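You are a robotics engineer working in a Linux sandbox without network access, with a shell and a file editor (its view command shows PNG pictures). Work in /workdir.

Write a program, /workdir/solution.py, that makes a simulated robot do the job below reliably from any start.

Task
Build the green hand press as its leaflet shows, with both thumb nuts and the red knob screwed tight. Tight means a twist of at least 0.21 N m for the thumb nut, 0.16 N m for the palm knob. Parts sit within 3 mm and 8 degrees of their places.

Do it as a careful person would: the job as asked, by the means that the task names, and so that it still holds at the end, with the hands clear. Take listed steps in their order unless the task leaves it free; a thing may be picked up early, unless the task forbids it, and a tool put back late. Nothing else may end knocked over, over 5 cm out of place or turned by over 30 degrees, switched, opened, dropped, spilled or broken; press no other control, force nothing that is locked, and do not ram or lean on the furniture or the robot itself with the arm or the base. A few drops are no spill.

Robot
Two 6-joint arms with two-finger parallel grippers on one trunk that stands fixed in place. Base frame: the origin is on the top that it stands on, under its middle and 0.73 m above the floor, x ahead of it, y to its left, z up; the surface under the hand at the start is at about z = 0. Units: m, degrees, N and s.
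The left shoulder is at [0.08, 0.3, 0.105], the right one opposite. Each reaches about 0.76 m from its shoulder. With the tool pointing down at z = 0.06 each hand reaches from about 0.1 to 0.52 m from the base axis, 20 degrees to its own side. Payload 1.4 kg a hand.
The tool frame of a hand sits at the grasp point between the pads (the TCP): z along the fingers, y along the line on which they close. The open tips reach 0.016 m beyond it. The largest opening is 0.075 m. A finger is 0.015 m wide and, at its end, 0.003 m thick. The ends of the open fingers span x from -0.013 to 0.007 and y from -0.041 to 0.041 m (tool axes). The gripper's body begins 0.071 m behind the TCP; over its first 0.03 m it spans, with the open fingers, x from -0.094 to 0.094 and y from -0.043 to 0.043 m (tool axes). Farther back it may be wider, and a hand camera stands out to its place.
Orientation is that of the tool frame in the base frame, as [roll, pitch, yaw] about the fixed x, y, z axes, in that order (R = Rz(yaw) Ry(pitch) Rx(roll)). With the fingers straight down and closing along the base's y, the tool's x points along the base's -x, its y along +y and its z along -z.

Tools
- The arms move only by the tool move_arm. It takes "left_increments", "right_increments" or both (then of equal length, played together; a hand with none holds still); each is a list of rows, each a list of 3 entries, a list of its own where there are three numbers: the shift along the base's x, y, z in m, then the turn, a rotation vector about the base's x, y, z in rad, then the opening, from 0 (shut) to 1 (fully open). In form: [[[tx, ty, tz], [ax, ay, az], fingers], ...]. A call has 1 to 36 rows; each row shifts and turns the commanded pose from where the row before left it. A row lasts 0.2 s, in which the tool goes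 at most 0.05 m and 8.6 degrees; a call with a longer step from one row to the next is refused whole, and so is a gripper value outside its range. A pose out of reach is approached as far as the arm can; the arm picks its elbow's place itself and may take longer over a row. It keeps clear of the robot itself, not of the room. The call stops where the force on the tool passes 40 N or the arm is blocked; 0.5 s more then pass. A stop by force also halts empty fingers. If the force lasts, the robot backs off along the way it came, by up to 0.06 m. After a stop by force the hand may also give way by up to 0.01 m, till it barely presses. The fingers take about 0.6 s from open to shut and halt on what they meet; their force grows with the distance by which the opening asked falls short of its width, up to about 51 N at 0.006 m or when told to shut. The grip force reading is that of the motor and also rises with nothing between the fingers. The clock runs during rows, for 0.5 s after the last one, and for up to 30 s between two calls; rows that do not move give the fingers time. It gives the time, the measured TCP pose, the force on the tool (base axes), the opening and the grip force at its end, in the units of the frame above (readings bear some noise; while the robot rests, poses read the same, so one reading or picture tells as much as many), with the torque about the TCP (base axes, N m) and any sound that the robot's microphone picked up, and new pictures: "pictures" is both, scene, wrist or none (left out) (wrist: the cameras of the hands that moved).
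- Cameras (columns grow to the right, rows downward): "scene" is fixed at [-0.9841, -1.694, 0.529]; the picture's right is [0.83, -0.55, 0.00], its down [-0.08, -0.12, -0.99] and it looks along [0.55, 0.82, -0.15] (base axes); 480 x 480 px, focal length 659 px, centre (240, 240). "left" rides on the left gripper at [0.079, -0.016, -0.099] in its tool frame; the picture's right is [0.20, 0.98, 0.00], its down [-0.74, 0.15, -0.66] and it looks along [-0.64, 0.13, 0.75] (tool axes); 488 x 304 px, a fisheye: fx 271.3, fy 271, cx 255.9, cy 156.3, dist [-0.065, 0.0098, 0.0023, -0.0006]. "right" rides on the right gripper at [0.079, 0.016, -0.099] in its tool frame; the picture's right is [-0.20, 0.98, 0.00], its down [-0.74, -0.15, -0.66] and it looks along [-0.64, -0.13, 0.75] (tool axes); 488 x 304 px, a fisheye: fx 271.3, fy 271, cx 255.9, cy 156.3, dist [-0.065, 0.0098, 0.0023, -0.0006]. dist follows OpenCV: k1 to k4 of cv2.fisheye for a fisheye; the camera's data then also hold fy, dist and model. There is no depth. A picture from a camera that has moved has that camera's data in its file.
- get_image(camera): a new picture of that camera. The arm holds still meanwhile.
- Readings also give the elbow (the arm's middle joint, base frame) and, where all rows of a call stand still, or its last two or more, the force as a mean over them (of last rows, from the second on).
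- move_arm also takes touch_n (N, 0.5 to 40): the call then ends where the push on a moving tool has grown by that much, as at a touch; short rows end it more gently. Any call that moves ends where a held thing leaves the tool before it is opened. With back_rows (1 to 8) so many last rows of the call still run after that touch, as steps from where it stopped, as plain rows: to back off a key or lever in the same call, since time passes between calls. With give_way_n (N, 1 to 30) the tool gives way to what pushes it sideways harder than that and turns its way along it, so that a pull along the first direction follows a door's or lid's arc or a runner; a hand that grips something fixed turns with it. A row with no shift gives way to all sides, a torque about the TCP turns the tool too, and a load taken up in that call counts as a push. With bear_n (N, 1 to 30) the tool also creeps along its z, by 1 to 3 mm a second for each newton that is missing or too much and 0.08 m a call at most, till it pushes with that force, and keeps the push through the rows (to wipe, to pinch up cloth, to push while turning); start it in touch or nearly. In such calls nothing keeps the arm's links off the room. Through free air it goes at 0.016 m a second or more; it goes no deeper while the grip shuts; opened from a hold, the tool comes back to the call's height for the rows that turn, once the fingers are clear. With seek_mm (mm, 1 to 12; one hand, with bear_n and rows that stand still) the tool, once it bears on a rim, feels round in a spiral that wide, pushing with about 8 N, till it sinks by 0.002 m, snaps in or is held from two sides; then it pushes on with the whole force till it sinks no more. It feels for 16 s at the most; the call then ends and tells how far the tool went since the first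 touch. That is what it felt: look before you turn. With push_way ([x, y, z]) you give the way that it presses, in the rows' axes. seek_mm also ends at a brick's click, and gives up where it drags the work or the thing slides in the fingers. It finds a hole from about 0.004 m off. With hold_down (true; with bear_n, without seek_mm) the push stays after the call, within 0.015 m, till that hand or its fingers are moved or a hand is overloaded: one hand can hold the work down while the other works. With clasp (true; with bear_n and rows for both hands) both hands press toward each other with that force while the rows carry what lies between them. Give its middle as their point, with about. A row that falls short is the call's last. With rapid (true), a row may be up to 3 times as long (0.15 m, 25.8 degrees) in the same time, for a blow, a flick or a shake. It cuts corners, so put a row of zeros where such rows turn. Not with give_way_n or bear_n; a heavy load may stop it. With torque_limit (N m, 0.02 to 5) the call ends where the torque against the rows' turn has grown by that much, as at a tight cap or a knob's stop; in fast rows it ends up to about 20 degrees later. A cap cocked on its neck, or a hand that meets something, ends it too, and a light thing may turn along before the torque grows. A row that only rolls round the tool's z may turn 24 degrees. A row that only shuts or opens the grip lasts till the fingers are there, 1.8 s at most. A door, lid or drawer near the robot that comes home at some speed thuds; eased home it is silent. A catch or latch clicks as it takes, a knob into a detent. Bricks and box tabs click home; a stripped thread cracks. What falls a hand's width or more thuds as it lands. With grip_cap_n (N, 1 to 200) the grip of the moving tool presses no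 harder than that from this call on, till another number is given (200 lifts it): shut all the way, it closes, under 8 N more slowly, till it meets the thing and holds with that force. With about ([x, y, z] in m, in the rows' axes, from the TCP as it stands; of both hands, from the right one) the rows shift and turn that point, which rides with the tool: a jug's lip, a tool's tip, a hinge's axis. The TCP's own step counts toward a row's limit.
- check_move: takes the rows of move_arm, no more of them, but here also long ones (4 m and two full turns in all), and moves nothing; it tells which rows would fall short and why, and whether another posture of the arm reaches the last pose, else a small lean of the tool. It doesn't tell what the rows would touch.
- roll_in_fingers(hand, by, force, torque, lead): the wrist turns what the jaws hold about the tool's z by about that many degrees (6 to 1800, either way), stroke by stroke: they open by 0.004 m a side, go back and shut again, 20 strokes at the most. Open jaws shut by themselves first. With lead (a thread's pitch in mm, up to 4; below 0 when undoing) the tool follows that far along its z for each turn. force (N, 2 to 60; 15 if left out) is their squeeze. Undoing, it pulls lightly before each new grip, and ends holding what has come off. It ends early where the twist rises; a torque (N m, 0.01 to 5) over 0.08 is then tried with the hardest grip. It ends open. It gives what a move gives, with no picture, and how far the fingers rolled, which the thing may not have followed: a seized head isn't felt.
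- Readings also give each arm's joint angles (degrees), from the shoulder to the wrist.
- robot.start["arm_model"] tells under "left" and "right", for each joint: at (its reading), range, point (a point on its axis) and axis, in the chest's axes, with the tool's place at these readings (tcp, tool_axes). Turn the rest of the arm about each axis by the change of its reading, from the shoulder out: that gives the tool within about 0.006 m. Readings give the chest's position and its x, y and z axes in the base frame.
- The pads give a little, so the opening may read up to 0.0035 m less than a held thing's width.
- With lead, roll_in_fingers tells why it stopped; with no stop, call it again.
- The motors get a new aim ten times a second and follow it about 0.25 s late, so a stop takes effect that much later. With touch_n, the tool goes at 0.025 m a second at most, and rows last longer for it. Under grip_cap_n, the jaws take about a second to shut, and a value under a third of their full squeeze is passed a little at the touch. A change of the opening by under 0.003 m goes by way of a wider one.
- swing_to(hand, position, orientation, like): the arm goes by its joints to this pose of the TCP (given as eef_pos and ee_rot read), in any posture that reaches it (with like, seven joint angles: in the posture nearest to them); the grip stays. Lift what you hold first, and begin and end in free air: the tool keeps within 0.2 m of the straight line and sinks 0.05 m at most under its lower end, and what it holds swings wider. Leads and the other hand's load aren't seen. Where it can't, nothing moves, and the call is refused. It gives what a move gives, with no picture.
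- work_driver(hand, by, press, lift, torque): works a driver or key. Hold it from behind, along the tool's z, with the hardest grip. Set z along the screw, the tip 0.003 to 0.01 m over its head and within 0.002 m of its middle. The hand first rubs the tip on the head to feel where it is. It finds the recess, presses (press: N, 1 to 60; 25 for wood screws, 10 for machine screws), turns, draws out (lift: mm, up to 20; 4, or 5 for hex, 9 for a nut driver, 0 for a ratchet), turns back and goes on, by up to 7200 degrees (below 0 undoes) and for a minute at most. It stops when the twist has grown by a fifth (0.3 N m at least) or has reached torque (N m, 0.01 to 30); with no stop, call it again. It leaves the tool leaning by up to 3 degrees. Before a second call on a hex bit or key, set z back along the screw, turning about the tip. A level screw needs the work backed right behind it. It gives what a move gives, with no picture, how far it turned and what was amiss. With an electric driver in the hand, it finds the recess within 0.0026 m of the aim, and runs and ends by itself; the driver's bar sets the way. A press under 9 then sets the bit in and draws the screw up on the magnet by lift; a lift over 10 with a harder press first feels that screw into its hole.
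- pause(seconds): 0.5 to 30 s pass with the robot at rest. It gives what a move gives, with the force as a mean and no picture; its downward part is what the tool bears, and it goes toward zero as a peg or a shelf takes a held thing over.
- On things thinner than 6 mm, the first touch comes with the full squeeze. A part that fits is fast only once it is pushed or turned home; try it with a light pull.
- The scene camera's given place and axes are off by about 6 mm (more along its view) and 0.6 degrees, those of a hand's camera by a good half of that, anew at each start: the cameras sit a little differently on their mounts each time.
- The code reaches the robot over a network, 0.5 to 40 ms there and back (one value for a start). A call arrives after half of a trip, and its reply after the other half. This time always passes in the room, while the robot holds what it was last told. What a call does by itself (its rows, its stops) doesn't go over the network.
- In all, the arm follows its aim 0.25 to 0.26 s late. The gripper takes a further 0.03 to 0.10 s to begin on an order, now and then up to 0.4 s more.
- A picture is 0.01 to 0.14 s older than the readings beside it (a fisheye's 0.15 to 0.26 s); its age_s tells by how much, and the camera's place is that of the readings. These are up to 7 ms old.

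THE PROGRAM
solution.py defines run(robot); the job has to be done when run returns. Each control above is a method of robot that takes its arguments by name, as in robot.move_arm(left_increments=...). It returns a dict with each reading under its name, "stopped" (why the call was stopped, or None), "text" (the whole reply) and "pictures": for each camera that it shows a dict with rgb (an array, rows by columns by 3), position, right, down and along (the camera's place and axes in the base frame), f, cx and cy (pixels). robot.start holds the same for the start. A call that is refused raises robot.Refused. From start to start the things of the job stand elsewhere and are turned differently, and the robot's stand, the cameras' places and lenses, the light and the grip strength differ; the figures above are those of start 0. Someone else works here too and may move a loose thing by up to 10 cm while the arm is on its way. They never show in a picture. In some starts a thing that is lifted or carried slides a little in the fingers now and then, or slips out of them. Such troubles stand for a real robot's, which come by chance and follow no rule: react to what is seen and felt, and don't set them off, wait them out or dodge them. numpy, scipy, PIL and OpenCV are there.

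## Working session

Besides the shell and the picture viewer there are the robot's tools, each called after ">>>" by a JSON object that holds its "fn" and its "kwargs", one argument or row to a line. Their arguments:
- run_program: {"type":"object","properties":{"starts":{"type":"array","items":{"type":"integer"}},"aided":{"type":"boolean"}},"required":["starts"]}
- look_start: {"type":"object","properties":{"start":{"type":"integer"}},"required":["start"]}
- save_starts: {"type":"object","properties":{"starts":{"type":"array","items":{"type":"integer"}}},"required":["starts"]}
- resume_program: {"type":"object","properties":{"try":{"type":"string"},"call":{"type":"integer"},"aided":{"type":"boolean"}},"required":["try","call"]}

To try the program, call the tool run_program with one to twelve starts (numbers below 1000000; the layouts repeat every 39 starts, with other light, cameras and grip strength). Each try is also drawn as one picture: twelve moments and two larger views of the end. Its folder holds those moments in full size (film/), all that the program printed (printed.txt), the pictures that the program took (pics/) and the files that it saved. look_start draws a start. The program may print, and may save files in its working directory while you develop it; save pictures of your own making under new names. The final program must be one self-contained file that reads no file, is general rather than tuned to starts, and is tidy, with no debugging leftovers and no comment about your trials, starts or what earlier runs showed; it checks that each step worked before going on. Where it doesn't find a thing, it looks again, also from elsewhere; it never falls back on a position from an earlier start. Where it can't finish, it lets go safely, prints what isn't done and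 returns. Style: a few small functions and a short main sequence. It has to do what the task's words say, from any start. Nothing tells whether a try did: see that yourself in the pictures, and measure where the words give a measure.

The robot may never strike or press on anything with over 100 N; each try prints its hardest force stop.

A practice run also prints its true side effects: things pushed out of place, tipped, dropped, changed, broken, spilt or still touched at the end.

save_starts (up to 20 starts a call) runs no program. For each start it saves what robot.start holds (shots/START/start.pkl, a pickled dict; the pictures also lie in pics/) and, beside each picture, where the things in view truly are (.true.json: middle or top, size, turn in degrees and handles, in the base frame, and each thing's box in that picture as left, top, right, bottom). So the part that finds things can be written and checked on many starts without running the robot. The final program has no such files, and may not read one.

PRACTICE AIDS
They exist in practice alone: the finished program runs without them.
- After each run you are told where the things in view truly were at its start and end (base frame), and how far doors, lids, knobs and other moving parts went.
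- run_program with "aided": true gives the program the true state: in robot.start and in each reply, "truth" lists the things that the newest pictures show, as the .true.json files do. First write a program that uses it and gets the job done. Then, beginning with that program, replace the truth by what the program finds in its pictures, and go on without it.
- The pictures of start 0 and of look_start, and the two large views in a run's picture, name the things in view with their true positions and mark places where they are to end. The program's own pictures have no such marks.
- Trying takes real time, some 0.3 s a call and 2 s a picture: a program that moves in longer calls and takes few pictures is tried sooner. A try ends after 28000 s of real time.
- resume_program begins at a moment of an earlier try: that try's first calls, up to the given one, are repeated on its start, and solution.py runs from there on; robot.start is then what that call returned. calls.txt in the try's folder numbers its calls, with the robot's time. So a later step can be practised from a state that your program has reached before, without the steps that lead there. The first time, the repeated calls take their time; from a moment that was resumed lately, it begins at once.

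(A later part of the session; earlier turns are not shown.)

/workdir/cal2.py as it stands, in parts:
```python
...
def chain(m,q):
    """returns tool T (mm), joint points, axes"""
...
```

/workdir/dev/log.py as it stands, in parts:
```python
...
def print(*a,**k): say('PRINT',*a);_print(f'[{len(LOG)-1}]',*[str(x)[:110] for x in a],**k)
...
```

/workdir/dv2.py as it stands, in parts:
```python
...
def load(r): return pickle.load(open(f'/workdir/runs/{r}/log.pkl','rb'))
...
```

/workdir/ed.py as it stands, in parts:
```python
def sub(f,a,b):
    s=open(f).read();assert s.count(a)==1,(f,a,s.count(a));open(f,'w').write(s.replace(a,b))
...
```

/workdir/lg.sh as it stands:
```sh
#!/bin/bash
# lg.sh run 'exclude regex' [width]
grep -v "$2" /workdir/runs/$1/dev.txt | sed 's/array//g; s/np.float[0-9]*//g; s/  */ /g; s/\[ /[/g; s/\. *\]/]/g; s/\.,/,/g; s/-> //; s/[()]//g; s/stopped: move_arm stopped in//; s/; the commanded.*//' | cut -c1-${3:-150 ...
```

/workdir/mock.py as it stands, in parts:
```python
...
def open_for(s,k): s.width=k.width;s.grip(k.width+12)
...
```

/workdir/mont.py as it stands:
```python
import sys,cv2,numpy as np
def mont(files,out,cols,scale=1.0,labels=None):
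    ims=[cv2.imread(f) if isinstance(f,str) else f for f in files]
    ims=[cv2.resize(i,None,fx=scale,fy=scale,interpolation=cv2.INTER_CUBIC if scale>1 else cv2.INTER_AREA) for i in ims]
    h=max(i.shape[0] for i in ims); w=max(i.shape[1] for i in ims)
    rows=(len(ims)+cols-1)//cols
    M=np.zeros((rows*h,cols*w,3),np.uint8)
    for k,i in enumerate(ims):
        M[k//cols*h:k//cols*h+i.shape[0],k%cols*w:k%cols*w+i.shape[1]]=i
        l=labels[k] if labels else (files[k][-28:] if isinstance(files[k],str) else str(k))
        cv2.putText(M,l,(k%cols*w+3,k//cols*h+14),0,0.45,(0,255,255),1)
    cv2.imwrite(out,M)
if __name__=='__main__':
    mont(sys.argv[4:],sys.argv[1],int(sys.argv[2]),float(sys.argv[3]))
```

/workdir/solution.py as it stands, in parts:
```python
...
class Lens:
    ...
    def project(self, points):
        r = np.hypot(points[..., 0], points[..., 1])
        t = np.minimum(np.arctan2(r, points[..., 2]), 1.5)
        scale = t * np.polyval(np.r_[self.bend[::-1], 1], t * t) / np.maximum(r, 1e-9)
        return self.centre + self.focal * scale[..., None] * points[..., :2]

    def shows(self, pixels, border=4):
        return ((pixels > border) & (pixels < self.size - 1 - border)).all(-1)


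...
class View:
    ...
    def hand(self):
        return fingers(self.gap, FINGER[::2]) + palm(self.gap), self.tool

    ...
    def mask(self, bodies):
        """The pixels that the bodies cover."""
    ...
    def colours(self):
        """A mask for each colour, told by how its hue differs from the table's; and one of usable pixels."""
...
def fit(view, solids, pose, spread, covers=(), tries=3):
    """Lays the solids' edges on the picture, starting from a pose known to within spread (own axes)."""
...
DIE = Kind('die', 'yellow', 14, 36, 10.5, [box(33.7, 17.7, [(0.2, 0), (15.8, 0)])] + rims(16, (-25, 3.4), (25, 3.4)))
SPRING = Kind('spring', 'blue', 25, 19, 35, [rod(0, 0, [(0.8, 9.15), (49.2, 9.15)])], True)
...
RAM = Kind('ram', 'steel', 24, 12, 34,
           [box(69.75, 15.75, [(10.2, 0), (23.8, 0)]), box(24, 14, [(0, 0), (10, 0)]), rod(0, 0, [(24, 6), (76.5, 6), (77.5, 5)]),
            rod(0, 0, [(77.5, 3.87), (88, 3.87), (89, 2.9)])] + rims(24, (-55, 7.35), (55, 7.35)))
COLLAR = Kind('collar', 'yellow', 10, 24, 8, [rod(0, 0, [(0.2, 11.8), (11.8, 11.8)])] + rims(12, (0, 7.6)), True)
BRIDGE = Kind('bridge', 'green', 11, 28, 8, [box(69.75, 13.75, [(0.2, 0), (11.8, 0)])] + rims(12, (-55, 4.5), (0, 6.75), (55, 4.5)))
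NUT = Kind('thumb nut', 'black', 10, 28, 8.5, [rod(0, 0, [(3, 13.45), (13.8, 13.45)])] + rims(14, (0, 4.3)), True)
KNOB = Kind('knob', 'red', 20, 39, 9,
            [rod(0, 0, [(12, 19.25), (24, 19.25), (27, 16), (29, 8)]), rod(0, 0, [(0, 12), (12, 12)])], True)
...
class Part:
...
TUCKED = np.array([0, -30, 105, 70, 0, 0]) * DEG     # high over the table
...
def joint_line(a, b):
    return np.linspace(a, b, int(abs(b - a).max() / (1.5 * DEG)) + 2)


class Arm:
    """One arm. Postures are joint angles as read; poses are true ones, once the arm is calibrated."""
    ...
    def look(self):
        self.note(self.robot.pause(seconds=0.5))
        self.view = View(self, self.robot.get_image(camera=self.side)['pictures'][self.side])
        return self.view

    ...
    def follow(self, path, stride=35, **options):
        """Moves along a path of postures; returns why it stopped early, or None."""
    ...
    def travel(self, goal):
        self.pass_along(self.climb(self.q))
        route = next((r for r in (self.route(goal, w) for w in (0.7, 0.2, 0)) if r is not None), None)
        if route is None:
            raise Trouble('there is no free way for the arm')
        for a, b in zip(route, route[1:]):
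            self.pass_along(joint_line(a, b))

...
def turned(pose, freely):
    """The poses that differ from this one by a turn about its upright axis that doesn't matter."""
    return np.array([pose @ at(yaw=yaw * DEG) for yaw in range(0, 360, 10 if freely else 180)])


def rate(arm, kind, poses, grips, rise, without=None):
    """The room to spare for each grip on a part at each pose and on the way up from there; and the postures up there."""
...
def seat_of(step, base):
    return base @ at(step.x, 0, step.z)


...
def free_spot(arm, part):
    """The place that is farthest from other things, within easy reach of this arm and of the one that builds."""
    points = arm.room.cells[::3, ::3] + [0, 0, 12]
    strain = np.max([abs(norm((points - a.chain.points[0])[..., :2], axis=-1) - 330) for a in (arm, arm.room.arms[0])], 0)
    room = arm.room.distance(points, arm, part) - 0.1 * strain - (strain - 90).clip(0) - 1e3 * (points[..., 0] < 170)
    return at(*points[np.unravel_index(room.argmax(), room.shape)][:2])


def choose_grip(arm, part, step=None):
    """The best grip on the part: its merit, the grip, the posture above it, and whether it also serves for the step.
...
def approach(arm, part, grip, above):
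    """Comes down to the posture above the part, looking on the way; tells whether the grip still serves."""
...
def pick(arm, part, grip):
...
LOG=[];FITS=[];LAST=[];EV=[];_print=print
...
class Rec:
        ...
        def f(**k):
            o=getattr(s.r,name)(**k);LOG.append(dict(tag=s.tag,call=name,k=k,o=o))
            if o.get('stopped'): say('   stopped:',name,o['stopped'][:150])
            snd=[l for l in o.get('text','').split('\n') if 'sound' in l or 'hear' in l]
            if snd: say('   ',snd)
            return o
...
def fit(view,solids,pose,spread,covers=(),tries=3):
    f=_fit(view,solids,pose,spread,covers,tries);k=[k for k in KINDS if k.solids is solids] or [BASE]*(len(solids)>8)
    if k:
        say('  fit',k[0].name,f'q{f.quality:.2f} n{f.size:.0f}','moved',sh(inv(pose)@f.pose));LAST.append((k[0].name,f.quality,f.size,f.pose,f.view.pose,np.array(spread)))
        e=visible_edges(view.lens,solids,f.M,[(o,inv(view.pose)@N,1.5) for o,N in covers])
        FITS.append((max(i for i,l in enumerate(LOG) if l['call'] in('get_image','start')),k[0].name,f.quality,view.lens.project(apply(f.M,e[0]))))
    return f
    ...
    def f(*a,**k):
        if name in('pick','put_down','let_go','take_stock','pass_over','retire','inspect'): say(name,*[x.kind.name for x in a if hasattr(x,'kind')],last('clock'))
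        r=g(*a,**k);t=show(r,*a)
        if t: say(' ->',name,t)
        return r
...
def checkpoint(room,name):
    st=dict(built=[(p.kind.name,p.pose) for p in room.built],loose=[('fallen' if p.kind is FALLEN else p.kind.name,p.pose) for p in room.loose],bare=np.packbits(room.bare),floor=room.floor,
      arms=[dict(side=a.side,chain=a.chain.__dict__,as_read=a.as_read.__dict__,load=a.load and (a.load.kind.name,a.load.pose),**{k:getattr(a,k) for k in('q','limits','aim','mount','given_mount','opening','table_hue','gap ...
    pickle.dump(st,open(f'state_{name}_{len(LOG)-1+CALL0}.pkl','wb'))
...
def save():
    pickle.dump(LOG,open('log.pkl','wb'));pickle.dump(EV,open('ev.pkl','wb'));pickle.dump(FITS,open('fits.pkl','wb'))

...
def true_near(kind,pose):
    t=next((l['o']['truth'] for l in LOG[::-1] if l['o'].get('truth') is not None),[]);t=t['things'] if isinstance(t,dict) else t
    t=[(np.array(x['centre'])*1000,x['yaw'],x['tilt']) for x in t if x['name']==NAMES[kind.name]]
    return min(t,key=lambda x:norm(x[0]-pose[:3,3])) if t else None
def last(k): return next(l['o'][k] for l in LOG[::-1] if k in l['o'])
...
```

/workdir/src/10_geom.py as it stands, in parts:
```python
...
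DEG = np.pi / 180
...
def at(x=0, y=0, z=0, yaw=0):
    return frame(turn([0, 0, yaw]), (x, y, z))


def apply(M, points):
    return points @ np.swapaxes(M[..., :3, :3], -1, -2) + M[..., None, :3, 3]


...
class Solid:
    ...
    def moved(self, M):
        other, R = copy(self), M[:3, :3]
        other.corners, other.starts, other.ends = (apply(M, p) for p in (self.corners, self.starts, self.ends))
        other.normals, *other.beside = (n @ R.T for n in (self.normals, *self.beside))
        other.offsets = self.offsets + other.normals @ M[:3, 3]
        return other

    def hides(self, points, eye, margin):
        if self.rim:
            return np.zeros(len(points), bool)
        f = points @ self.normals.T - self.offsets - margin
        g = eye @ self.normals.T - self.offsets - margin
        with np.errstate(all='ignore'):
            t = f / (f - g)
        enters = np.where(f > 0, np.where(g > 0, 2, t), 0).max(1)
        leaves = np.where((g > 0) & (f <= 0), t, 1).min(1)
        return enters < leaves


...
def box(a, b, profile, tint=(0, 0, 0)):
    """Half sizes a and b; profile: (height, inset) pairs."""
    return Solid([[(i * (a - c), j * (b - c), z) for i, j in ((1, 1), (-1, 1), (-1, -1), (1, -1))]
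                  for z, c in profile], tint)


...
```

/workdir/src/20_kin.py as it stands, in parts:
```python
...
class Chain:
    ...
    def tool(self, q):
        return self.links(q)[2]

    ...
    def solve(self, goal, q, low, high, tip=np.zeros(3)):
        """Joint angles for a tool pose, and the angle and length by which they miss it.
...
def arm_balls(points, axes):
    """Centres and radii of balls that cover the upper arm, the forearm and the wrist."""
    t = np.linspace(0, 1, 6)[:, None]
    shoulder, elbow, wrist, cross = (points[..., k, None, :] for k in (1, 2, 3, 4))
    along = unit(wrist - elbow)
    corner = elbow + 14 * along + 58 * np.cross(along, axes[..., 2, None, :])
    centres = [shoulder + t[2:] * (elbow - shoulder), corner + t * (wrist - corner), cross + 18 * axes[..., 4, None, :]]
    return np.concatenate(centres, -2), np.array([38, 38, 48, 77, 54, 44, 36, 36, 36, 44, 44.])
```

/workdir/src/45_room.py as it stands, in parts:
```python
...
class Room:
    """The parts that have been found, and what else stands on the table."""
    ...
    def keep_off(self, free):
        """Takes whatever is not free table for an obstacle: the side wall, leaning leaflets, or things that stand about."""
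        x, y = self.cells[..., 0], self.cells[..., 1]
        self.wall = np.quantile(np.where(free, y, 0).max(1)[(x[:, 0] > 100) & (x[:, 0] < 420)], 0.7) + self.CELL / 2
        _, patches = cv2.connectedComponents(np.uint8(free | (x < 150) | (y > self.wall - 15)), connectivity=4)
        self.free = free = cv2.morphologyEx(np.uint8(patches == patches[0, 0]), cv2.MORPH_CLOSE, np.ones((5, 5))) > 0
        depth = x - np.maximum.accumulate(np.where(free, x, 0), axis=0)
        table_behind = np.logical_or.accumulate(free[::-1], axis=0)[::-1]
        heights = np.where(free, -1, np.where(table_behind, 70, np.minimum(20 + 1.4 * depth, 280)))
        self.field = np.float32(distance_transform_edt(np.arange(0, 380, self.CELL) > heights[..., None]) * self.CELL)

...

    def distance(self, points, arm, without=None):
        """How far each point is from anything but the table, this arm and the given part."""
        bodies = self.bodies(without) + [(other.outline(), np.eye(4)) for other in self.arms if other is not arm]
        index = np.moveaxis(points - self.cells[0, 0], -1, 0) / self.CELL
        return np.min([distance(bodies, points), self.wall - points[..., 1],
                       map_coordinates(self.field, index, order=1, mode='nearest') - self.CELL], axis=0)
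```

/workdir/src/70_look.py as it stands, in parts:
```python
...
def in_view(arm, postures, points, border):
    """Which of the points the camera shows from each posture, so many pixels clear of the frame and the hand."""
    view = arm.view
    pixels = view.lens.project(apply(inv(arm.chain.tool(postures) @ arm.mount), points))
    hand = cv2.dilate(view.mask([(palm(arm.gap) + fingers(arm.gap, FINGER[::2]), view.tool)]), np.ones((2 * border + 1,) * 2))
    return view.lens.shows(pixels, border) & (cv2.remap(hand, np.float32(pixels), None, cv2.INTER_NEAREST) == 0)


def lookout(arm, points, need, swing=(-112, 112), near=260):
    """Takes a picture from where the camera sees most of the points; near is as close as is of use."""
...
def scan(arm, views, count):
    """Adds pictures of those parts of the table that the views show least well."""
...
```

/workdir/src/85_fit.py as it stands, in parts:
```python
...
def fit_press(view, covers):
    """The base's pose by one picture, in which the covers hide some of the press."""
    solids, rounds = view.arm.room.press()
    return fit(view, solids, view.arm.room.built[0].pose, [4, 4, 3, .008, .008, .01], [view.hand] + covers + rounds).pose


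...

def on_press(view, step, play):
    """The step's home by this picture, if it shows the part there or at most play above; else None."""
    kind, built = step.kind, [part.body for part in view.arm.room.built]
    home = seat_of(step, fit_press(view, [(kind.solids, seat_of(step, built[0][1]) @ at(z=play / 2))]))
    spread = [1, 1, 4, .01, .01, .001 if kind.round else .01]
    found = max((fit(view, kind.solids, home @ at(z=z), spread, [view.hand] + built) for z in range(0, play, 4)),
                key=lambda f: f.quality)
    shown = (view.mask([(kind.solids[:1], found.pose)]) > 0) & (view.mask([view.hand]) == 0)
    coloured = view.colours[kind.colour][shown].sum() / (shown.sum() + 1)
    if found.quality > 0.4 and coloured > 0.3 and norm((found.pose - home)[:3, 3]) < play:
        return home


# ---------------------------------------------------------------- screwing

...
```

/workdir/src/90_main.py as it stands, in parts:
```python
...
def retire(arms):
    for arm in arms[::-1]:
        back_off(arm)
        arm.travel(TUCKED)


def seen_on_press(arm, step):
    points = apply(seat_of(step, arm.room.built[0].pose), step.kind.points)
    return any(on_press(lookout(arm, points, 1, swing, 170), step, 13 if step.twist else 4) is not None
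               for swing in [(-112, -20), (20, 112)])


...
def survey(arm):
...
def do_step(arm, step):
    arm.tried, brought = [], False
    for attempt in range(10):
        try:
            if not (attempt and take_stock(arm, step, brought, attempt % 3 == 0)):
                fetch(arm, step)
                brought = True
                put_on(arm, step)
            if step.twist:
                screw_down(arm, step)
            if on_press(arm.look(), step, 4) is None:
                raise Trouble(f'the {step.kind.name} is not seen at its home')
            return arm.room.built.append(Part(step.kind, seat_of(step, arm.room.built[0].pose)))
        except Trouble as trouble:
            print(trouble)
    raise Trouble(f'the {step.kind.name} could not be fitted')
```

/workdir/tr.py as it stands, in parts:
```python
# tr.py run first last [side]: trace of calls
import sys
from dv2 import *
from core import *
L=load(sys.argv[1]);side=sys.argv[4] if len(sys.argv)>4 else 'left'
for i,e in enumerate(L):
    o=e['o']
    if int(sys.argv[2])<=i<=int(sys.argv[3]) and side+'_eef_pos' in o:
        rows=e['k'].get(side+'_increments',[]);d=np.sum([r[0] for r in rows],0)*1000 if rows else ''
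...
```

```bash
cd /workdir; for x in "41 430 447" "52 476 492" "75 505 520"; do set -- $x; echo == $1; ./lg.sh 034_start$1 'fit base' 170 | awk -F'[][]' -v lo=$2 -v hi=$3 '$2>=lo && $2<=hi' | uniq | tail -18; done
```

```text
== 41
[432] settle 3 left [0.36 0.03 0.49] [0.13 0.16 -0.23] F [-0.8 0.1 0.9]
[435] let_go 717.2
[437] PRINT the fingers did not close on the thumb nut
[437] take_stock thumb nut 720.0
[437] retire 720.0
== 52
[476] fit thumb nut q0.86 n52 moved [-0.39 0.55 0.47 0.03 -0. -0]
[476] fit thumb nut q0.85 n52 moved [1.12 -0.34 1.01 0.02 -0.01 -0]
[476] locate [398.16 27.66 0.47 0.03 -0. 0] true [396, 28, 7], 119.0, 0
[476] pick thumb nut 770.2
[479] settle 3 left [-0.33 0.4 -0.41] [-0.22 -0.07 0] F [1.3 -1.4 0.6]
[482] let_go 781.8
[484] PRINT the fingers did not close on the thumb nut
[484] take_stock thumb nut 784.7
[484] retire 784.7
== 75
[506] fit bridge q0.89 n181 moved [0.05 0. 0.26 0.07 -0.24 -0.05]
[506] fit bridge q0.89 n181 moved [0.05 0.01 0.3 0.07 -0.3 -0.05]
[506] sight [-0.23 0.29 115.21 -0.26 -0.41 0.09] F [-0.4 0.4 -3.8] true [348, 187, 119], 90.0, 3 t842.6 in hand [-2.24 0.03 17.59 178.83 -12.42 -0.21] gap 27.9
[506] pass_gate bridge 121
[507] lower to 93 [1.73 -1.66 97.83 -0.2 -0.82 0.04] F [-0.2 5.8 8] true [348, 187, 102], 90.0, 1 t845.5
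[507] let_go 845.5
[511] fit bridge q0.80 n205 moved [-0.72 0.76 -0.09 -0.07 0.18 0.04]
[511] on_press bridge [348.46 186.07 96.65] true [348, 187, 102], 90.0, 0 t851.3
[512] choose_grip thumb nut [477.5 265] merit 6.7 pitch 0 at [-0.34 0.94 18.5 ] q [-9.86 41.11 63.2 77.32 0.57 -59.89] direct True
[512] choose_grip thumb nut [392.5 80] merit 6.7 pitch 0 at [0.17 0.98 18.5 ] q [-38.38 35.32 72.86 73.52 0.57 -61.37] direct True
[514] PRINT the arm was stopped on its way: left hand out of reach, approached as far as the arm can
[514] take_stock thumb nut 866.4
[514] retire 866.4
```

```bash
cd /workdir; for x in "60 255 285" "66 272 345"; do set -- $x; echo == $1; ./lg.sh 034_start$1 'fit base\|settle\|retire' 150 | awk -F'[][]' -v lo=$2 -v hi=$3 '$2>=lo && $2<=hi' | uniq | head -40; done
```

```text
== 60
[255] choose_grip collar [132.5 42.5] merit 6.2 pitch 0 at [-0.34 0.94 18] q [-72.94 11.15 108.21 62.16 -0.14 1.61] direct True
[255] choose_grip collar [590. 397.5] merit 6.4 pitch 15 at [-3.45 -2.11 20.47] q [12.2 60.72 27.12 75.22 4.36 47.1 ] direct True
[260] fit collar q0.14 n64 moved [3.3 -1.24 -0.09 -0. -0.01 -0]
[260] PRINT the collar is not where it was seen
[260] take_stock collar 464.5
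[278] find_parts wall 497.5 bridge[247.5 -65] knob[282.5 32.5] thumb nut[242.5 160] thumb nut[355. 320] collar[132.5 40] collar[652.5 422.5]
[279] choose_grip collar [132.5 40] merit 6.2 pitch 0 at [-0.34 0.94 18] q [-73.07 11.64 107.61 62.26 -0.14 1.75] direct True
[279] choose_grip collar [652.5 422.5] merit 12.0 pitch 40 at [-7.19 0. 18.75] q [13.27 52.84 48.36 39.6 -8.68 -11.57] direct False
[282] fit collar q0.74 n56 moved [-1.24 -0.11 0.34 -0.01 0. -0]
[282] fit collar q0.75 n56 moved [-0.65 0.6 0.52 -0.01 0. -0]
[282] locate [131.85 40.6 0.52 -0.01 0. -0] true [131, 43, 6], 139.0, 0
== 66
[274] fit collar q0.97 n34 moved [-1.14 2.1 -0.03 -0.01 0.01 -0]
[274] locate [398.86 297.1 -0.03 -0.01 0.01 -0] true [400, 296, 6], -20.0, 0
[278] fit collar q0.00 n0 moved [0. 0. -0. 0. 0. 0]
[278] PRINT the collar is not where it was seen
[278] take_stock collar 463.4
[294] find_parts wall 597.5 bridge[405. 87.5] knob[237.5 187.5] thumb nut[367.5 -57.5] thumb nut[135. 95] collar[402.5 297.5]
[295] choose_grip collar [402.5 297.5] merit 6.2 pitch 5 at [-1.87 1.8 19.72] q [4.31 22.31 92.59 61.3 -10.98 -6.53] direct True
[298] fit collar q0.97 n24 moved [-2.95 -2.64 -0.73 0. -0.01 0]
[298] locate [399.55 294.86 -0.73 0. -0.01 -0] true [400, 296, 6], -20.0, 0
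[302] fit collar q0.00 n0 moved [0. 0. -0. -0. 0. 0]
[302] PRINT the collar is not where it was seen
[302] take_stock collar 506.1
[319] find_parts wall 597.5 bridge[405. 87.5] knob[237.5 187.5] thumb nut[367.5 -57.5] thumb nut[135. 95] collar[400. 292.5]
[320] choose_grip collar [400. 292.5] merit 3.9 pitch 10 at [-2.72 -1.88 20.16] q [-6.46 17.34 99. 55.15 10.48 1.68] direct False
[323] fit collar q0.00 n0 moved [0. 0. 0. 0. 0. 0]
[323] PRINT the collar is not where it was seen
[323] take_stock collar 542.9
[342] find_parts wall 597.5 bridge[407.5 87.5] knob[237.5 187.5] collar[400. 295] thumb nut[367.5 -57.5] thumb nut[135. 95]
[343] choose_grip collar [400. 295] merit 3.8 pitch -15 at [1.62 -1.85 19.99] q [-4.49 42.22 66.39 87.6 7.98 3.89] direct False
```

```bash
cd /workdir; export OMP_NUM_THREADS=1; python3 tr.py 034_start41 428 437; python3 tr.py 034_start52 476 484;  ./lg.sh 034_start41 'fit base\|settle' 150 | awk -F'[][]' '$2>=420 && $2<=475' | grep 'locate\|find_parts\|choose'; ./lg.sh 034_start52 'fit base\|settle' 150 | awk -F'[][]' '$2>=470 && $2<=520' | grep 'locate\|find_parts\|choose'; python3 tr.py 034_start75 512 516; cat /tmp/bash_jobs.1000/7502455230d3/stdout
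```

```text
428 pause 0   t705.1 [284.9 279.7  63.6] [178.4, 2.4, 177.1] F [-0.4, -0.1, 0.7] T [-0.01, 0.01, -0.01] g39.9/0.0 
430 move_ 4 [ -2.7  -0.2 -18.8]  t706.9 [282.3 279.8  45.2] [178.4, 2.3, 177.1] F [-0.3, -0.5, 0.1] T [0.01, 0.02, -0.01] g39.9/0.1 
431 move_ 13 [-0.1  0.  -5. ]  t710.0 [282.5 280.3  40. ] [178.2, 2.4, 177.8] F [0.9, 1.0, 1.1] T [-0.01, 0.02, 0.01] g39.9/0.1 
432 move_ 13 [-0.8 -1.6 -2.4]  t713.1 [282.  278.5  37.8] [178.6, 2.4, 177.5] F [-0.8, 0.1, 0.9] T [0.0, 0.01, 0.0] g39.9/0.0 
433 move_ 5 [ -0.3   0.  -19.4]  t714.7 [280.7 278.5  17.7] [178.6, 2.3, 177.5] F [0.0, 0.6, 0.9] T [-0.03, -0.03, -0.01] g39.9/0.1 
434 move_ 2 [0.5 0.  0.2]  t715.6 [281.2 278.8  17.4] [178.6, 2.4, 177.6] F [0.7, 0.4, 0.4] T [-0.03, 0.02, 0.0] g39.9/0.0 
435 move_ 2 [0. 0. 0.] {'grip_cap_n': 200} t717.2 [281.  278.8  16.7] [178.6, 2.2, 177.6] F [-1.0, 0.8, 0.9] T [0.0, 0.02, 0.01] g0.0/40.5 
436 move_ 2 [0. 0. 0.]  t718.3 [281.1 279.1  16.8] [178.7, 2.3, 177.7] F [-0.5, 0.0, -0.4] T [-0.01, -0.03, 0.0] g39.9/0.0 
437 move_ 6 [-0.2  0.5 42.2]  t720.0 [283.2 278.5  57.4] [178.6, 2.4, 177.5] F [-0.4, 0.7, -0.6] T [-0.03, -0.02, 0.03] g39.9/0.0 
477 move_ 4 [ -1.9  -2.4 -18.5]  t772.0 [393.2  17.7  44.3] [177.5, 2.4, 79.6] F [-0.4, 0.8, -1.0] T [0.01, 0.02, 0.03] g39.8/0.0 
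478 move_ 13 [-0.  0. -5.]  t775.1 [393.7  16.7  41.3] [177.2, 2.4, 79.5] F [0.6, -0.1, 0.6] T [0.0, 0.0, -0.02] g39.8/0.1 
479 move_ 13 [ 0.4  0.9 -0.9]  t778.2 [394.1  18.7  39.5] [177.1, 2.0, 79.7] F [1.3, -1.4, 0.6] T [0.04, 0.0, -0.01] g39.8/0.1 
480 move_ 5 [ -0.    0.  -19.3]  t779.8 [394.5  17.9  22.7] [176.9, 2.1, 79.7] F [0.2, 0.3, 1.2] T [0.02, 0.02, -0.03] g39.8/0.0 
481 move_ 2 [-0.1  0.3 -1.6]  t780.7 [395.3  17.9  21.4] [176.9, 2.1, 79.8] F [-0.5, 1.0, 0.8] T [0.02, -0.02, 0.01] g39.8/0.0 
482 move_ 2 [0. 0. 0.] {'grip_cap_n': 200} t781.8 [394.4  18.6  20. ] [177.0, 2.1, 79.8] F [0.6, 0.3, -0.1] T [0.02, 0.02, -0.02] g0.0/41.7 
483 move_ 2 [0. 0. 0.]  t783.0 [394.9  17.5  20.1] [176.9, 2.1, 79.7] F [-2.0, 1.9, -0.1] T [-0.04, 0.03, -0.03] g40.0/0.1 
484 move_ 6 [ 0.6 -1.1 44.4]  t784.7 [397.   16.1  61.5] [176.6, 2.3, 79.7] F [-0.8, 0.3, -0.5] T [0.0, 0.01, -0.02] g40.0/0.0 
[422] choose_grip thumb nut [285. 280] merit 6.7 pitch 0 at [-1. 0. 18.5] q [-5.79 -1. 119.89 58.61 1.44 3.52] direct True
[422] choose_grip thumb nut [357.5 -125] merit 6.7 pitch 0 at [0.98 0.17 18.5 ] q [-61.22 60.77 26.45 87.6 1.69 -111.26] direct True
[425] locate [282.91 280.37 0.58 0.01 0. 0] true [283, 278, 7], -158.0, 0
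[429] locate [282.53 279.84 0.26 -0.01 0. 0] true [283, 278, 7], -158.0, 0
[453] find_parts wall 447.5 knob[415. 112.5] thumb nut[362.5 -127.5] thumb nut[217.5 277.5]
[454] choose_grip thumb nut [362.5 -127.5] merit 6.5 pitch 20 at [-2.8 3.34 19.33] q [-56.59 51.23 43.85 61.32 3.71 3.93] direct True
[454] choose_grip thumb nut [217.5 277.5] merit 6.7 pitch 0 at [-0.77 -0.64 18.5 ] q [-0.22 -19.07 134.44 62.36 1.37 37.95] direct True
[457] locate [216.03 281.08 0.49 -0. 0.01 -0] true [216, 278, 7], -159.0, 0
[461] locate [216.74 280.84 0.09 -0. 0.02 -0] true [216, 278, 7], -159.0, 0
[472] locate [397. 28.06 -0.46 -0. -0. 0] true [396, 28, 7], 119.0, 0
[476] locate [398.16 27.66 0.47 0.03 -0. 0] true [396, 28, 7], 119.0, 0
[502] find_parts wall 447.5 knob[315. 32.5] thumb nut[400. -42.5] thumb nut[502.5 -147.5]
[503] choose_grip thumb nut [400. -42.5] merit 6.7 pitch 0 at [-0.94 -0.34 18.5 ] q [-41.88 59.18 29.58 87.6 -0.15 61.64] direct True
[503] choose_grip thumb nut [502.5 -147.5] merit 12.0 pitch 40 at [-4.62 5.51 18.75] q [-45.74 56.38 40.68 38.67 -2.78 -3.51] direct False
[506] locate [395.79 -41.5 1.32 -0. -0.01 0] true [397, -41, 7], 118.0, 0
[510] locate [396.49 -42.12 1.18 0.01 -0.01 0] true [397, -41, 7], 118.0, 0
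512 move_ 2 [0. 0. 0.]  t852.9 [351.  186.  186.2] [-179.5, -13.1, -90.9] F [-0.8, 0.6, -1.0] T [0.05, -0.03, -0.03] g39.9/0.1 
513 move_ 2 [-3.1  0.5 -1.1]  t860.8 [346.6 184.  185.6] [-177.3, -12.3, -93.4] F [0.6, 0.1, 1.0] T [-0.01, -0.01, -0.01] g39.9/0.1 
514 move_ 28 [126.   80.5 -58.2]  t866.4 [448.4 259.3 132.6] [-179.9, 0.8, 125.4] F [-2.7, 0.5, -0.8] T [-0.03, 0.02, 0.02] g39.9/0.1 
515 move_ 0   t867.3 [448.9 259.8 132.7] [-180.0, 0.8, 125.0] F [-1.6, 0.3, -0.1] T [0.0, 0.0, 0.02] g39.9/0.1 
516 move_ 12 [-177.6   40.6  100.2]  t870.3 [272.5 302.7 231.1] [178.6, 34.0, 178.1] F [0.2, -0.2, 1.4] T [0.05, 0.01, -0.02] g39.9/0.1 
```

```bash
cd /workdir; cat /tmp/bash_jobs.1000/7502455230d3/stdout /tmp/bash_jobs.1000/7502455230d3/stderr; ls /tmp/bash_jobs.1000/7502455230d3; ps aux | grep op2 | head -3; ls -la tmp/op*.pkl
```

```text
034_start80 354
('bridge', 'home') 15 min [   0.78   69.      0.61 3385.     -0.77   -0.71   -1.8 ] med [   0.92  162.41    0.82 6034.     -0.34    0.02   -0.48] max [   0.96  205.28    0.89 6480.      0.26    0.68    1.25]
('bridge', 'next') 15 min [   0.1   193.35    0.   8005.     -0.49   -0.64   -4.51] med [   0.16  211.56    0.   8782.      0.26    0.16    0.38] max [   0.22  232.68    0.19 9717.      0.52    0.83    2.95]
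('bridge', 'no') 4 min [   0.7   140.12    0.04 6839.     -3.03   -1.3     0.  ] med [   0.71  191.96    0.08 8504.5    -2.39   -0.52    3.04] max [    0.81   225.68     0.11 11184.      -1.22     0.05     6.23]
('collar', 'home') 31 min [   0.62   26.88    0.58 1087.     -0.4    -0.56   -0.63] med [   0.79   42.65    0.64 1180.     -0.      0.03    0.72] max [   0.96   49.51    0.71 1321.      0.34    1.06    1.77]
('collar', 'next') 34 min [  0.     0.     0.   367.    -0.57  -0.82 -10.22] med [  0.28  27.74   0.   960.5   -0.11  -0.1   -2.53] max [   0.52   50.68    0.07 1086.      0.75    0.41    4.05]
('collar', 'no') 22 min [  0.19  23.     0.   687.    -0.97  -1.13  -3.44] med [   0.29   38.6     0.   1098.     -0.16   -0.06   -0.64] max [   0.44   53.      0.1  1528.      0.88    1.01    2.94]
('die', 'home') 19 min [  0.72  33.05   0.71 913.    -0.4   -0.3   -0.14] med [   0.97   48.33    0.85 2317.      0.25    0.32    0.92] max [   1.     62.93    0.99 3077.      0.72    0.54    1.88]
('die', 'no') 20 min [ 0.    0.    0.    0.   -0.44 -0.22 -1.78] med [   0.06   87.73    0.   2820.     -0.     -0.04    0.05] max [   0.23  109.28    0.21 4049.      0.45    0.29    2.03]
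('knob', 'home') 16 min [ 0.    0.    0.    0.   -0.72 -0.63 -2.37] med [   0.66   54.      0.95 3359.     -0.12   -0.15   -0.31] max [   0.78   57.      0.97 3994.      0.62    0.75    1.46]
('knob', 'next') 13 min [   0.05   52.      0.   5815.     -1.88   -0.55   -1.51] med [   0.14   66.      0.   6646.     -0.59   -0.11    4.48] max [   0.29   79.      0.09 8294.      0.79    0.81   11.59]
('knob', 'on') 13 min [   0.59   51.      0.94 3447.     -0.84   -0.66    5.73] med [   0.69   54.      0.95 3819.     -0.12    0.02    6.68] max [   0.76   58.      0.97 4220.      0.43    0.5     8.56]
('ram', 'home') 18 min [  0.53  58.39   0.42 716.    -1.11  -1.26  -0.64] med [   0.78  204.32    0.93 6953.     -0.15    0.25    1.21] max [   0.87  274.51    0.97 8624.      1.      0.78    4.25]
('ram', 'next') 21 min [   0.11  107.05    0.05 3742.     -1.76   -1.31   -8.14] med [   0.23  165.75    0.09 5902.     -0.09   -0.08   -0.22] max [   0.33  265.48    0.12 7443.      0.88    0.77    3.51]
('ram', 'no') 16 min [   0.08  108.93    0.02 3774.     -2.92   -1.42   -8.07] med [   0.29  182.03    0.07 7540.      0.12   -0.09   -0.14] max [    0.46   297.71     0.1  10632.       1.95     1.28     9.94]
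('spring', 'home') 40 min [  0.     0.     0.43 547.    -0.72  -0.6   -1.02] med [  0.83  14.44   0.55 661.5   -0.23   0.    -0.11] max [   1.     21.37    0.69 1044.      0.57    0.56    1.7 ]
('spring', 'next') 38 min [ 0.    0.    0.    0.   -0.58 -0.08 -0.68] med [  0.    16.13   0.   714.5   -0.     0.    -0.  ] max [   0.15   32.95    0.01 1172.      0.24    0.36    2.1 ]
('spring', 'no') 30 min [  0.     0.     0.   458.    -0.08  -0.17  -0.5 ] med [  0.01  11.45   0.   651.     0.     0.    -0.  ] max [   0.15   22.07    0.   1522.      0.13    0.38    0.19]
('thumb nut', 'home') 50 min [   0.23   28.      0.27 1135.     -0.62   -1.02   -3.58] med [   0.5    52.14    0.85 1619.5     0.08   -0.18   -0.23] max [   0.79   66.23    0.95 1919.      1.1     0.76    1.87]
('thumb nut', 'next') 32 min [ 0.    0.    0.    0.   -0.68 -0.36 -6.29] med [  0.22  28.18   0.06 739.    -0.04   0.    -0.83] max [   0.37   50.31    0.25 1480.      0.98    0.32    7.06]
('thumb nut', 'no') 18 min [ 0.    0.    0.    0.   -1.34 -0.95 -5.78] med [   0.24   42.      0.03 1522.5    -0.09   -0.16   -1.85] max [   0.35   77.24    0.09 2307.      0.92    0.82    0.03]
('thumb nut', 'on') 42 min [ 0.    0.    0.    0.   -0.41 -0.84  0.  ] med [   0.66   58.45    0.88 1845.      0.11   -0.06    6.66] max [   0.83   90.33    0.97 2588.      1.1     0.6    10.64]

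real	11m0.694s
user	10m36.911s
sys	0m13.634s
pid
rc
stderr
stdout
waiter
agent     9448  0.0  0.0   4320  2676 ?        S    17:12   0:00 grep op2
-rw-r--r-- 1 agent agent 158606080 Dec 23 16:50 tmp/op.pkl
-rw-r--r-- 1 agent agent     79960 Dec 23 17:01 tmp/op2.pkl
```

```bash
cd /workdir; export OMP_NUM_THREADS=1; python3 - <<'E'
import pickle,numpy as np
np.set_printoptions(precision=2,suppress=True,linewidth=200)
R=pickle.load(open('tmp/op2.pkl','rb'))
for k in [('thumb nut','home'),('thumb nut','on'),('knob','home'),('ram','home')]:
    print(k)
    for s,r,i,dz in R[k]:
        if s[2]<0.6 or s[0]<0.3 or (k[1]=='home' and abs(s[6])>2.3): print('  ',np.array(s),r,i,round(dz,1))
for k in [('thumb nut','no'),('thumb nut','next'),('die','no'),('bridge','next')]:
    print(k)
    for s,r,i,dz in R[k]:
        if s[2]>0.13: print('  ',np.array(s),r,i)
E
```

```text
('thumb nut', 'home')
   [   0.23   40.7     0.67 1562.     -0.39   -0.15   -1.1 ] 034_start80 591 -1.0
   [   0.3    52.09    0.75 1567.      0.23    0.07    0.38] 034_start80 603 -1.0
   [   0.57   57.94    0.92 1746.      1.1    -0.1    -3.58] 034_start80 622 -1.0
   [   0.33   48.79    0.27 1322.     -0.42    0.07    0.27] 034_start80 658 -1.0
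   [   0.26   44.1     0.82 1135.      0.02   -0.17    1.11] 034_start80 662 -1.0
('thumb nut', 'on')
   [  0.05  44.81   0.   931.     0.05   0.    10.64] 030_start13 944 7.0
   [0. 0. 0. 0. 0. 0. 0.] 030_start13 971 7.0
('knob', 'home')
   [ 0.  0.  0.  0. -0. -0. -0.] 032_start71 826 -0.5
   [   0.67   54.      0.96 3199.     -0.72   -0.59   -2.37] 032_start71 855 -0.5
('ram', 'home')
   [  0.73  58.39   0.42 716.    -0.18  -0.38   0.18] 031_start5 238 0.5
   [   0.81  181.11    0.96 5754.     -0.92    0.78    4.25] 034_start60 246 0.5
   [   0.78  180.79    0.9  8623.     -0.13   -1.22    3.76] 034_start60 252 0.5
   [   0.78  180.81    0.9  8624.     -0.13   -1.26    3.69] 034_start60 254 0.5
('thumb nut', 'no')
('thumb nut', 'next')
   [  0.34  27.11   0.19 747.    -0.49  -0.29  -5.94] 031_start4 630
   [   0.26   35.52    0.17 1015.     -0.07    0.1    -2.74] 032_start72 407
   [  0.22  27.13   0.25 475.     0.08  -0.01   3.1 ] 034_start66 574
('die', 'no')
   [  0.23  39.09   0.21 928.    -0.18  -0.15   1.81] 032_start41 411
('bridge', 'next')
   [   0.12  205.16    0.17 8938.      0.48   -0.64   -0.23] 031_start18 367
   [   0.19  221.26    0.19 9300.     -0.12   -0.49    2.95] 032_start53 316
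```

```bash
cd /workdir; export OMP_NUM_THREADS=1; ./lg.sh 034_start40 'fit \|settle\|sight\|lower\|next_aside' 150 | awk -F'[][]' '$2>=141 && $2<=306' | head -50; grep -c FALLEN runs/03*/dev.txt | grep -v ':0'
```

```text
[141] on_press spring [349.99 130.99 19.48] true [347, 134, 43], 117.0, 0 t261.7
[142] choose_grip spring [315. 482.5] merit 7.5 pitch 55 at [-0. -8.77 39.92] q [16.02 -5.33 126.75 36.27 49.18 63.15] direct False
[142] inspect spring 263.0
[145] locate [313.88 483.13 1.37 -0.04 -0.02 0] true [317, 482, 25], -133.0, 0
[149] pick spring 280.7
[155] put_down 291.1
[162]  row 6 left hand: the force on the tool changed by as much as was asked
[162] let_go 306.0
[164] choose_grip spring [175. -110] merit 8.5 pitch 15 at [3.55 0. 44.4 ] q [-74.72 27.41 76.21 60.23 -1.94 4.29] direct True
[168] locate [175.56 -114.99 3.04 0.23 -0. 110] true [172, -110, 25], 66.0, 0
[172] locate [175.49 -115.06 3.86 0.45 0. 110] true [172, -110, 25], 66.0, 0
[172] pick spring 318.3
[182] ['heard: thud']
[183] PRINT the spring slipped out of the fingers
[183] take_stock spring 339.6
[183] retire 339.6
[188] on_press spring False true [347, 134, 43], 117.0, 0 t349.1
[191] on_press spring False true [347, 134, 43], 117.0, 0 t355.5
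[205] find_parts wall 497.5 ram[397.5 367.5] bridge[247.5 72.5] knob[222.5 235] collar[140. 450] collar[395. 282.5] thumb nut[375. -7.5] thumb nut[337
[206] choose_grip spring [165. -82.5] merit -29.8 pitch -15 at [-17.62 0. 18.65] q [-75.01 50.01 47.74 87.6 -3.17 -0.25] direct False
[206] inspect spring 387.2
[209] locate FALLEN [164.21 -80.52 0.15 0. 0. 106.48] true [162, -75, 9], 16.0, 90
[209] choose_grip spring [164.21 -80.52] merit -29.8 pitch -15 at [-17.62 0. 18.65] q [-74.71 49.69 48.38 87.6 -3.52 0.95] direct False
[209] pass_over spring 391.6
[210] choose_grip spring [164.21 -80.52] merit 6.0 pitch -30 at [20.13 -0. 18.36] q [79.75 30.69 90.93 85.66 -13. 23.56] direct False
[240] calibrate [0.43 -1.52 0.02 0.49 -1.04 2.1 ] [349.24 186.98 0. 0. 0. 90.67]
[241] choose_grip spring [164.21 -80.52] merit 6.0 pitch -30 at [20.13 -0. 18.36] q [80.11 30.94 90.87 85.68 -11.77 20.75] direct False
[244] locate FALLEN [163.69 -77.61 1. 0. -0.01 108.72] true [162, -75, 9], 16.0, 90
[248] locate FALLEN [163.68 -77.44 -0.09 -0. -0.01 107.55] true [162, -75, 9], 16.0, 90
[248] pick spring 468.2
[255] put_down 482.4
[260]  row 6 right hand: the force on the tool changed by as much as was asked
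[260] let_go 493.2
[264] choose_grip spring [205. -110] merit 8.5 pitch -5 at [-0.12 0.04 45.05] q [-64.34 45.77 47.91 87.6 -7.43 54.06] direct True
[267] locate [208.17 -115.82 2.71 -0.16 0.16 10] true [204, -111, 25], -127.0, 180
[271] locate [206.47 -116.51 3.96 -0.44 0.25 10] true [204, -111, 25], -127.0, 180
[271] pick spring 509.3
[292] pass_gate spring 121
[301] pass_gate spring 96
[302] let_go 560.8
[306] on_press spring [347.96 242.03 19.38] true [348, 243, 43], -83.0, 180 t566.5
runs/034_start40/dev.txt:4
```

```bash
cd /workdir; export OMP_NUM_THREADS=1; mkdir -p old/ctx8a; cp src/*.py old/ctx8a/; cat ed.py; python3 - <<'E'
from ed import *
sub('src/20_kin.py',"cross + 18 * axes[..., 4, None, :]]","cross + 20 * axes[..., 4, None, :]]")
sub('src/20_kin.py',"36, 36, 36, 44, 44.])","36, 36, 36, 44, 50.])")
sub('src/10_geom.py',"0).max(1)\n","0).max(-1)\n")
sub('src/10_geom.py',"t, 1).min(1)\n","t, 1).min(-1)\n")
sub('src/70_look.py','''so many pixels clear of the frame and the hand."""
    view = arm.view
    pixels = view.lens.project(apply(inv(arm.chain.tool(postures) @ arm.mount), points))
''','''so many pixels clear of the frame and the hand."""
    view, cameras = arm.view, arm.chain.tool(postures) @ arm.mount
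    pixels = view.lens.project(apply(inv(cameras), points))
''')
sub('src/70_look.py','''    return view.lens.shows(pixels, border) & (cv2.remap(hand, np.float32(pixels), None, cv2.INTER_NEAREST) == 0)
''','''    clear = cv2.remap(hand, np.float32(pixels), None, cv2.INTER_NEAREST) == 0
    return view.lens.shows(pixels, border) & clear & ~arm.room.behind_press(points, cameras[:, None, :3, 3])
''')
sub('src/45_room.py','''    def distance(self''','''    def behind_press(self, points, eyes):
        """Whether the press, taken as one block once the ram is on it, stands between each eye and each point."""
        if len(self.built) < 5:
            return np.False_
        block = box(72, 18, [(0, 0), (110, 0)]).moved(self.built[0].pose)
        return block.hides(points, eyes, 0) & (distance([([block], at())], points) > 15)

    def distance(self''')
block('src/85_fit.py','def on_press','# ---------------------------------------------------------------- screwing','''def on_press(view, step, play=5):
    """The step's home by this picture, if it shows the part there or at most play above; else None.

    Springs and nuts may show too few edges to tell their height; their colour then has to do.
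    """
    kind, built = step.kind, [part.body for part in view.arm.room.built]
    home = seat_of(step, fit_press(view, [(kind.solids, seat_of(step, built[0][1]) @ at(z=play / 2))]))
    spread = [1, 1, 4, .01, .01, .001 if kind.round else .01]
    found = max((fit(view, kind.solids, home @ at(z=z), spread, [view.hand] + built) for z in range(0, play - 2, 4)),
                key=lambda f: f.quality)
    shown = (view.mask([(kind.solids[:1], found.pose)]) > 0) & (view.mask([view.hand]) == 0)
    coloured = view.colours[kind.colour][shown].sum() / (shown.sum() + 1)
    if coloured > 0.33 and (norm((found.pose - home)[:3, 3]) < play if found.quality > 0.4 else kind in (SPRING, NUT)):
        return home


''')
sub('src/90_main.py',"13 if step.twist else 4","13 if step.twist else 5")
sub('src/90_main.py',"on_press(arm.look(), step, 4)","on_press(arm.look(), step, 5)")
sub('src/85_fit.py',"def on_press(view, step, play=5):","def on_press(view, step, play):")
E
cat > dev/m3.py <<'E'

def tr():
    t=next(l['o']['truth'] for l in LOG[::-1] if l['o'].get('truth') is not None);return t['things'] if isinstance(t,dict) else t
def run(robot):
    robot=Rec(robot);rng=np.random.default_rng(int(abs(robot.start['left_eef_pos'][1])*1e4))
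    try:
        room=Room();arm,right=Arm(robot,'left',room),Arm(robot,'right',room)
        right.follow(joint_line(right.q,TUCKED))
        survey(arm);checkpoint(room,0);t0=last('clock');down=[]
        order=[KNOB,NUT,RAM,COLLAR,NUT,DIE,BRIDGE]
        for n,kind in enumerate(order+[KNOB,NUT,RAM]*3):
            if last('clock')>t0+520: break
            try:
                parts=[p for p in room.loose if p.kind is kind and p not in down]
                if not parts: continue
                opts=[(*choose_grip(arm,p),p) for p in parts];merit,grip,above,_,part=max(opts,key=lambda o:o[0])
                if merit<0: continue
                arm.tried=[];arm.open_for(kind)
                if not approach(arm,part,grip,above): continue
                pick(arm,part,grip)
                spot=free_spot(arm,None);grips=inv(arm.load.pose)[None];spots=turned(spot,True)
                spare,post=rate(arm,kind,spots,grips,110);best=(spare[0]-3*abs(post[0,:,5])).argmax()
                tilt=rng.uniform(5,15) if n<len(order) else rng.uniform(25,40)
                q=post[0,best].copy();q[3]-=tilt*DEG;q[4]+=rng.uniform(-8,8)*DEG
                q=arm.solve(at(*(arm.chain.tool(post[0,best])-arm.chain.tool(q))[:3,3])@arm.chain.tool(q),q)[0]
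                arm.travel(q+[-0.2,0,0,0,0,0]);held=arm.tool@arm.load.pose;arm.load=None;arm.opening=kind.width+8
                arm.follow(joint_line(arm.q,q+[0.1,0,0,0,0,0]));robot.pause(seconds=1.5)
                new=Part(kind,spot.copy());room.loose.append(new)
                for k in range(3):
                    lookout(arm,apply(new.pose,kind.points),1,near=260 if k==0 else 200)
                    t=true_near(kind,new.pose)
                    if t: new.pose=at(*t[0][:2],0,t[1]*DEG)
                print('DROP',kind.name,'h%.0f tilt%.0f'%(held[2,3],np.arccos(held[2,2])/DEG),t and (t[0]-spot[:3,3]).round(),t and t[2])
                if not t or 10<t[2]: down.append(new)
            except Trouble as e: print(e);retire(room.arms)
        checkpoint(room,1);V=[];scan(arm,V,6);retire(room.arms)
    except Exception: traceback.print_exc(limit=-2)
    finally: save()
E
./build.sh dev/m3.py; python3 -c "import ast;ast.parse(open('solution.py').read())"; cat mock.py | head -70
```

```text
def sub(f,a,b):
    s=open(f).read();assert s.count(a)==1,(f,a,s.count(a));open(f,'w').write(s.replace(a,b))
def block(f,a,b,new):
    s=open(f).read();i=s.index(a);j=s.index(b,i) if b else len(s);open(f,'w').write(s[:i]+new+s[j:])
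# kinematic dry run of the planner on synthetic rooms
import sys,json,time
from dv2 import *
import core
from core import *
K={NAMES[k.name]:k for k in(DIE,SPRING,RAM,COLLAR,BRIDGE,NUT,KNOB)}
OUT=[]
def send(s,aims,**o):
    for a in aims: s.q=s.posture_for(a)
    s.aim=aims[-1];s.gap=s.opening or s.width;s.torque=[0,0,1]
def open_for(s,k): s.width=k.width;s.grip(k.width+12)
Arm.allows=lambda s,p:True;Arm.send=send;Arm.look=lambda s:s;Arm.open_for=open_for
core.locate=lambda v,p:p.pose
core.inspect=lambda a,p:OUT.append('i')
_iv=core.in_view
core.in_view=lambda arm,q,p,b:(r:=_iv(arm,q,p,b),OUT.append('blind') if r[-1].mean()<=.6 else 0)[0]
core.sight=lambda arm,step:nearest_turn(seat_of(step,arm.room.built[0].pose),arm.tool@arm.load.pose,step.kind.round)
def pass_gate(arm,step,home,gate): lower(arm,step,home,gate-6);return home
core.pass_gate=pass_gate
core.on_press=lambda arm,step,play:seat_of(step,arm.room.built[0].pose)
Screwing.run_down=lambda s:OUT.append(f'stroke{s.stroke}/{pitch_of(s.grip)}') or True
Screwing.tighten=lambda s,t:True
def bearings(arm,v): arm.chain=arm.as_read.corrected(rng.normal(size=6)*np.array([.2,.2,.2,2.2,1.5,3])*DEG,np.zeros(3))
core.get_bearings=bearings
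def pitch_of(g): return round(np.arctan2(-g[2,0],-g[2,2])/DEG)
_cg=core.choose_grip
def cg(arm,part,step=None):
    r=_cg(arm,part,step);part.last=r;return r
core.choose_grip=cg
_pick=core.pick
def pk(arm,part,grip): OUT.append(f"{arm.side[0].upper() if arm.side=='right' else ''}{part.kind.name[-4:]}{part.last[0]:.0f}/{pitch_of(grip)}{'r' if abs(grip[2,1])>.1 else ''}{'' if part.last[3] else '>'}");_pick(arm,part,grip)
core.pick=pk
def make(s):
    global rng
    rng=np.random.default_rng(s+SEED);st=pickle.load(open(f'shots/{s}/start.pkl','rb'));th={}
    for f in glob.glob(f'shots/{s}/pics/*.true.json'):
        for x in json.load(open(f))['things']: th[(x['name'],tuple(x['centre']))]=x
    class F: start=st
    room=Room();left,right=Arm(F,'left',room),Arm(F,'right',room);bearings(left,0)
    d=np.array([x['centre'] for x in th.values() if x['name']=='separator drum'][0])*1000;base=at(d[0]-106,d[1]+442,0,np.pi/2);room.built=[Part(BASE,base)]
    free=room.cells[...,1]<d[1]+754;P=lambda x:at(*np.array(x['centre'][:2])*1000,0,x['yaw']*DEG)
    if not any(x['name']=='hand press leaflet' for x in th.values()): th[0]=dict(name='leaflet',centre=[(d[0]+170)/1000,(d[1]+442)/1000],yaw=-90,size=[.42,.193,0])
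    for x in th.values():
        if x['name'] in K: room.loose.append(Part(K[x['name']],P(x)))
        else:
            l=apply(inv(P(x)),room.cells);free&=~((abs(l[...,:2])<np.array(x['size'][:2])*500+5).all(-1))
            if 'leaflet' in x['name']: free&=~((abs(l[...,0])<215)&(l[...,1]>0))
    free&=room.cells[...,0]<720;room.keep_off(free);room.floor=15;right.q=TUCKED.copy();right.aim=right.as_read.tool(right.q)
    return room
SEED=int(os.environ.get('SEED',0))
if __name__=='__main__':
  for s in map(int,sys.argv[1:]):
    room=make(s);left=room.arms[0];OUT.clear();t=time.time()
    for step in LEAFLET:
        try:
            left.tried=[];fetch(left,step);put_on(left,step)
            if step.twist: screw_down(left,step)
        except Trouble as e:
            OUT.append(f'!!{e}{[p.pose[:2,3].round() for p in room.loose if p.kind is step.kind]}');left.load=None;left.q=TUCKED.copy();left.aim=left.as_read.tool(left.q)
            if 'no good' in str(e) or 'reach' in str(e): room.loose.remove([p for p in room.loose if p.kind is step.kind][0])
        room.built.append(Part(step.kind,seat_of(step,room.built[0].pose)))
    print(s,' '.join(OUT),f'{time.time()-t:.0f}s',flush=True)
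```

```bash
cd /workdir; export OMP_NUM_THREADS=1; mkdir -p tmp/mk; cp core.py dv2.py mont.py mock.py tmp/mk/; ln -sfn /workdir/shots tmp/mk/shots; cd tmp/mk; (nohup nice python3 mock.py 1 18 33 32 2 13 21 4 20 5 6 8 10 11 14 15 16 17 19 22 23 24 25 26 27 28 29 30 31 34 35 36 37 38 > ../mock8.txt 2>&1 &)
```

```text
(no output)
```

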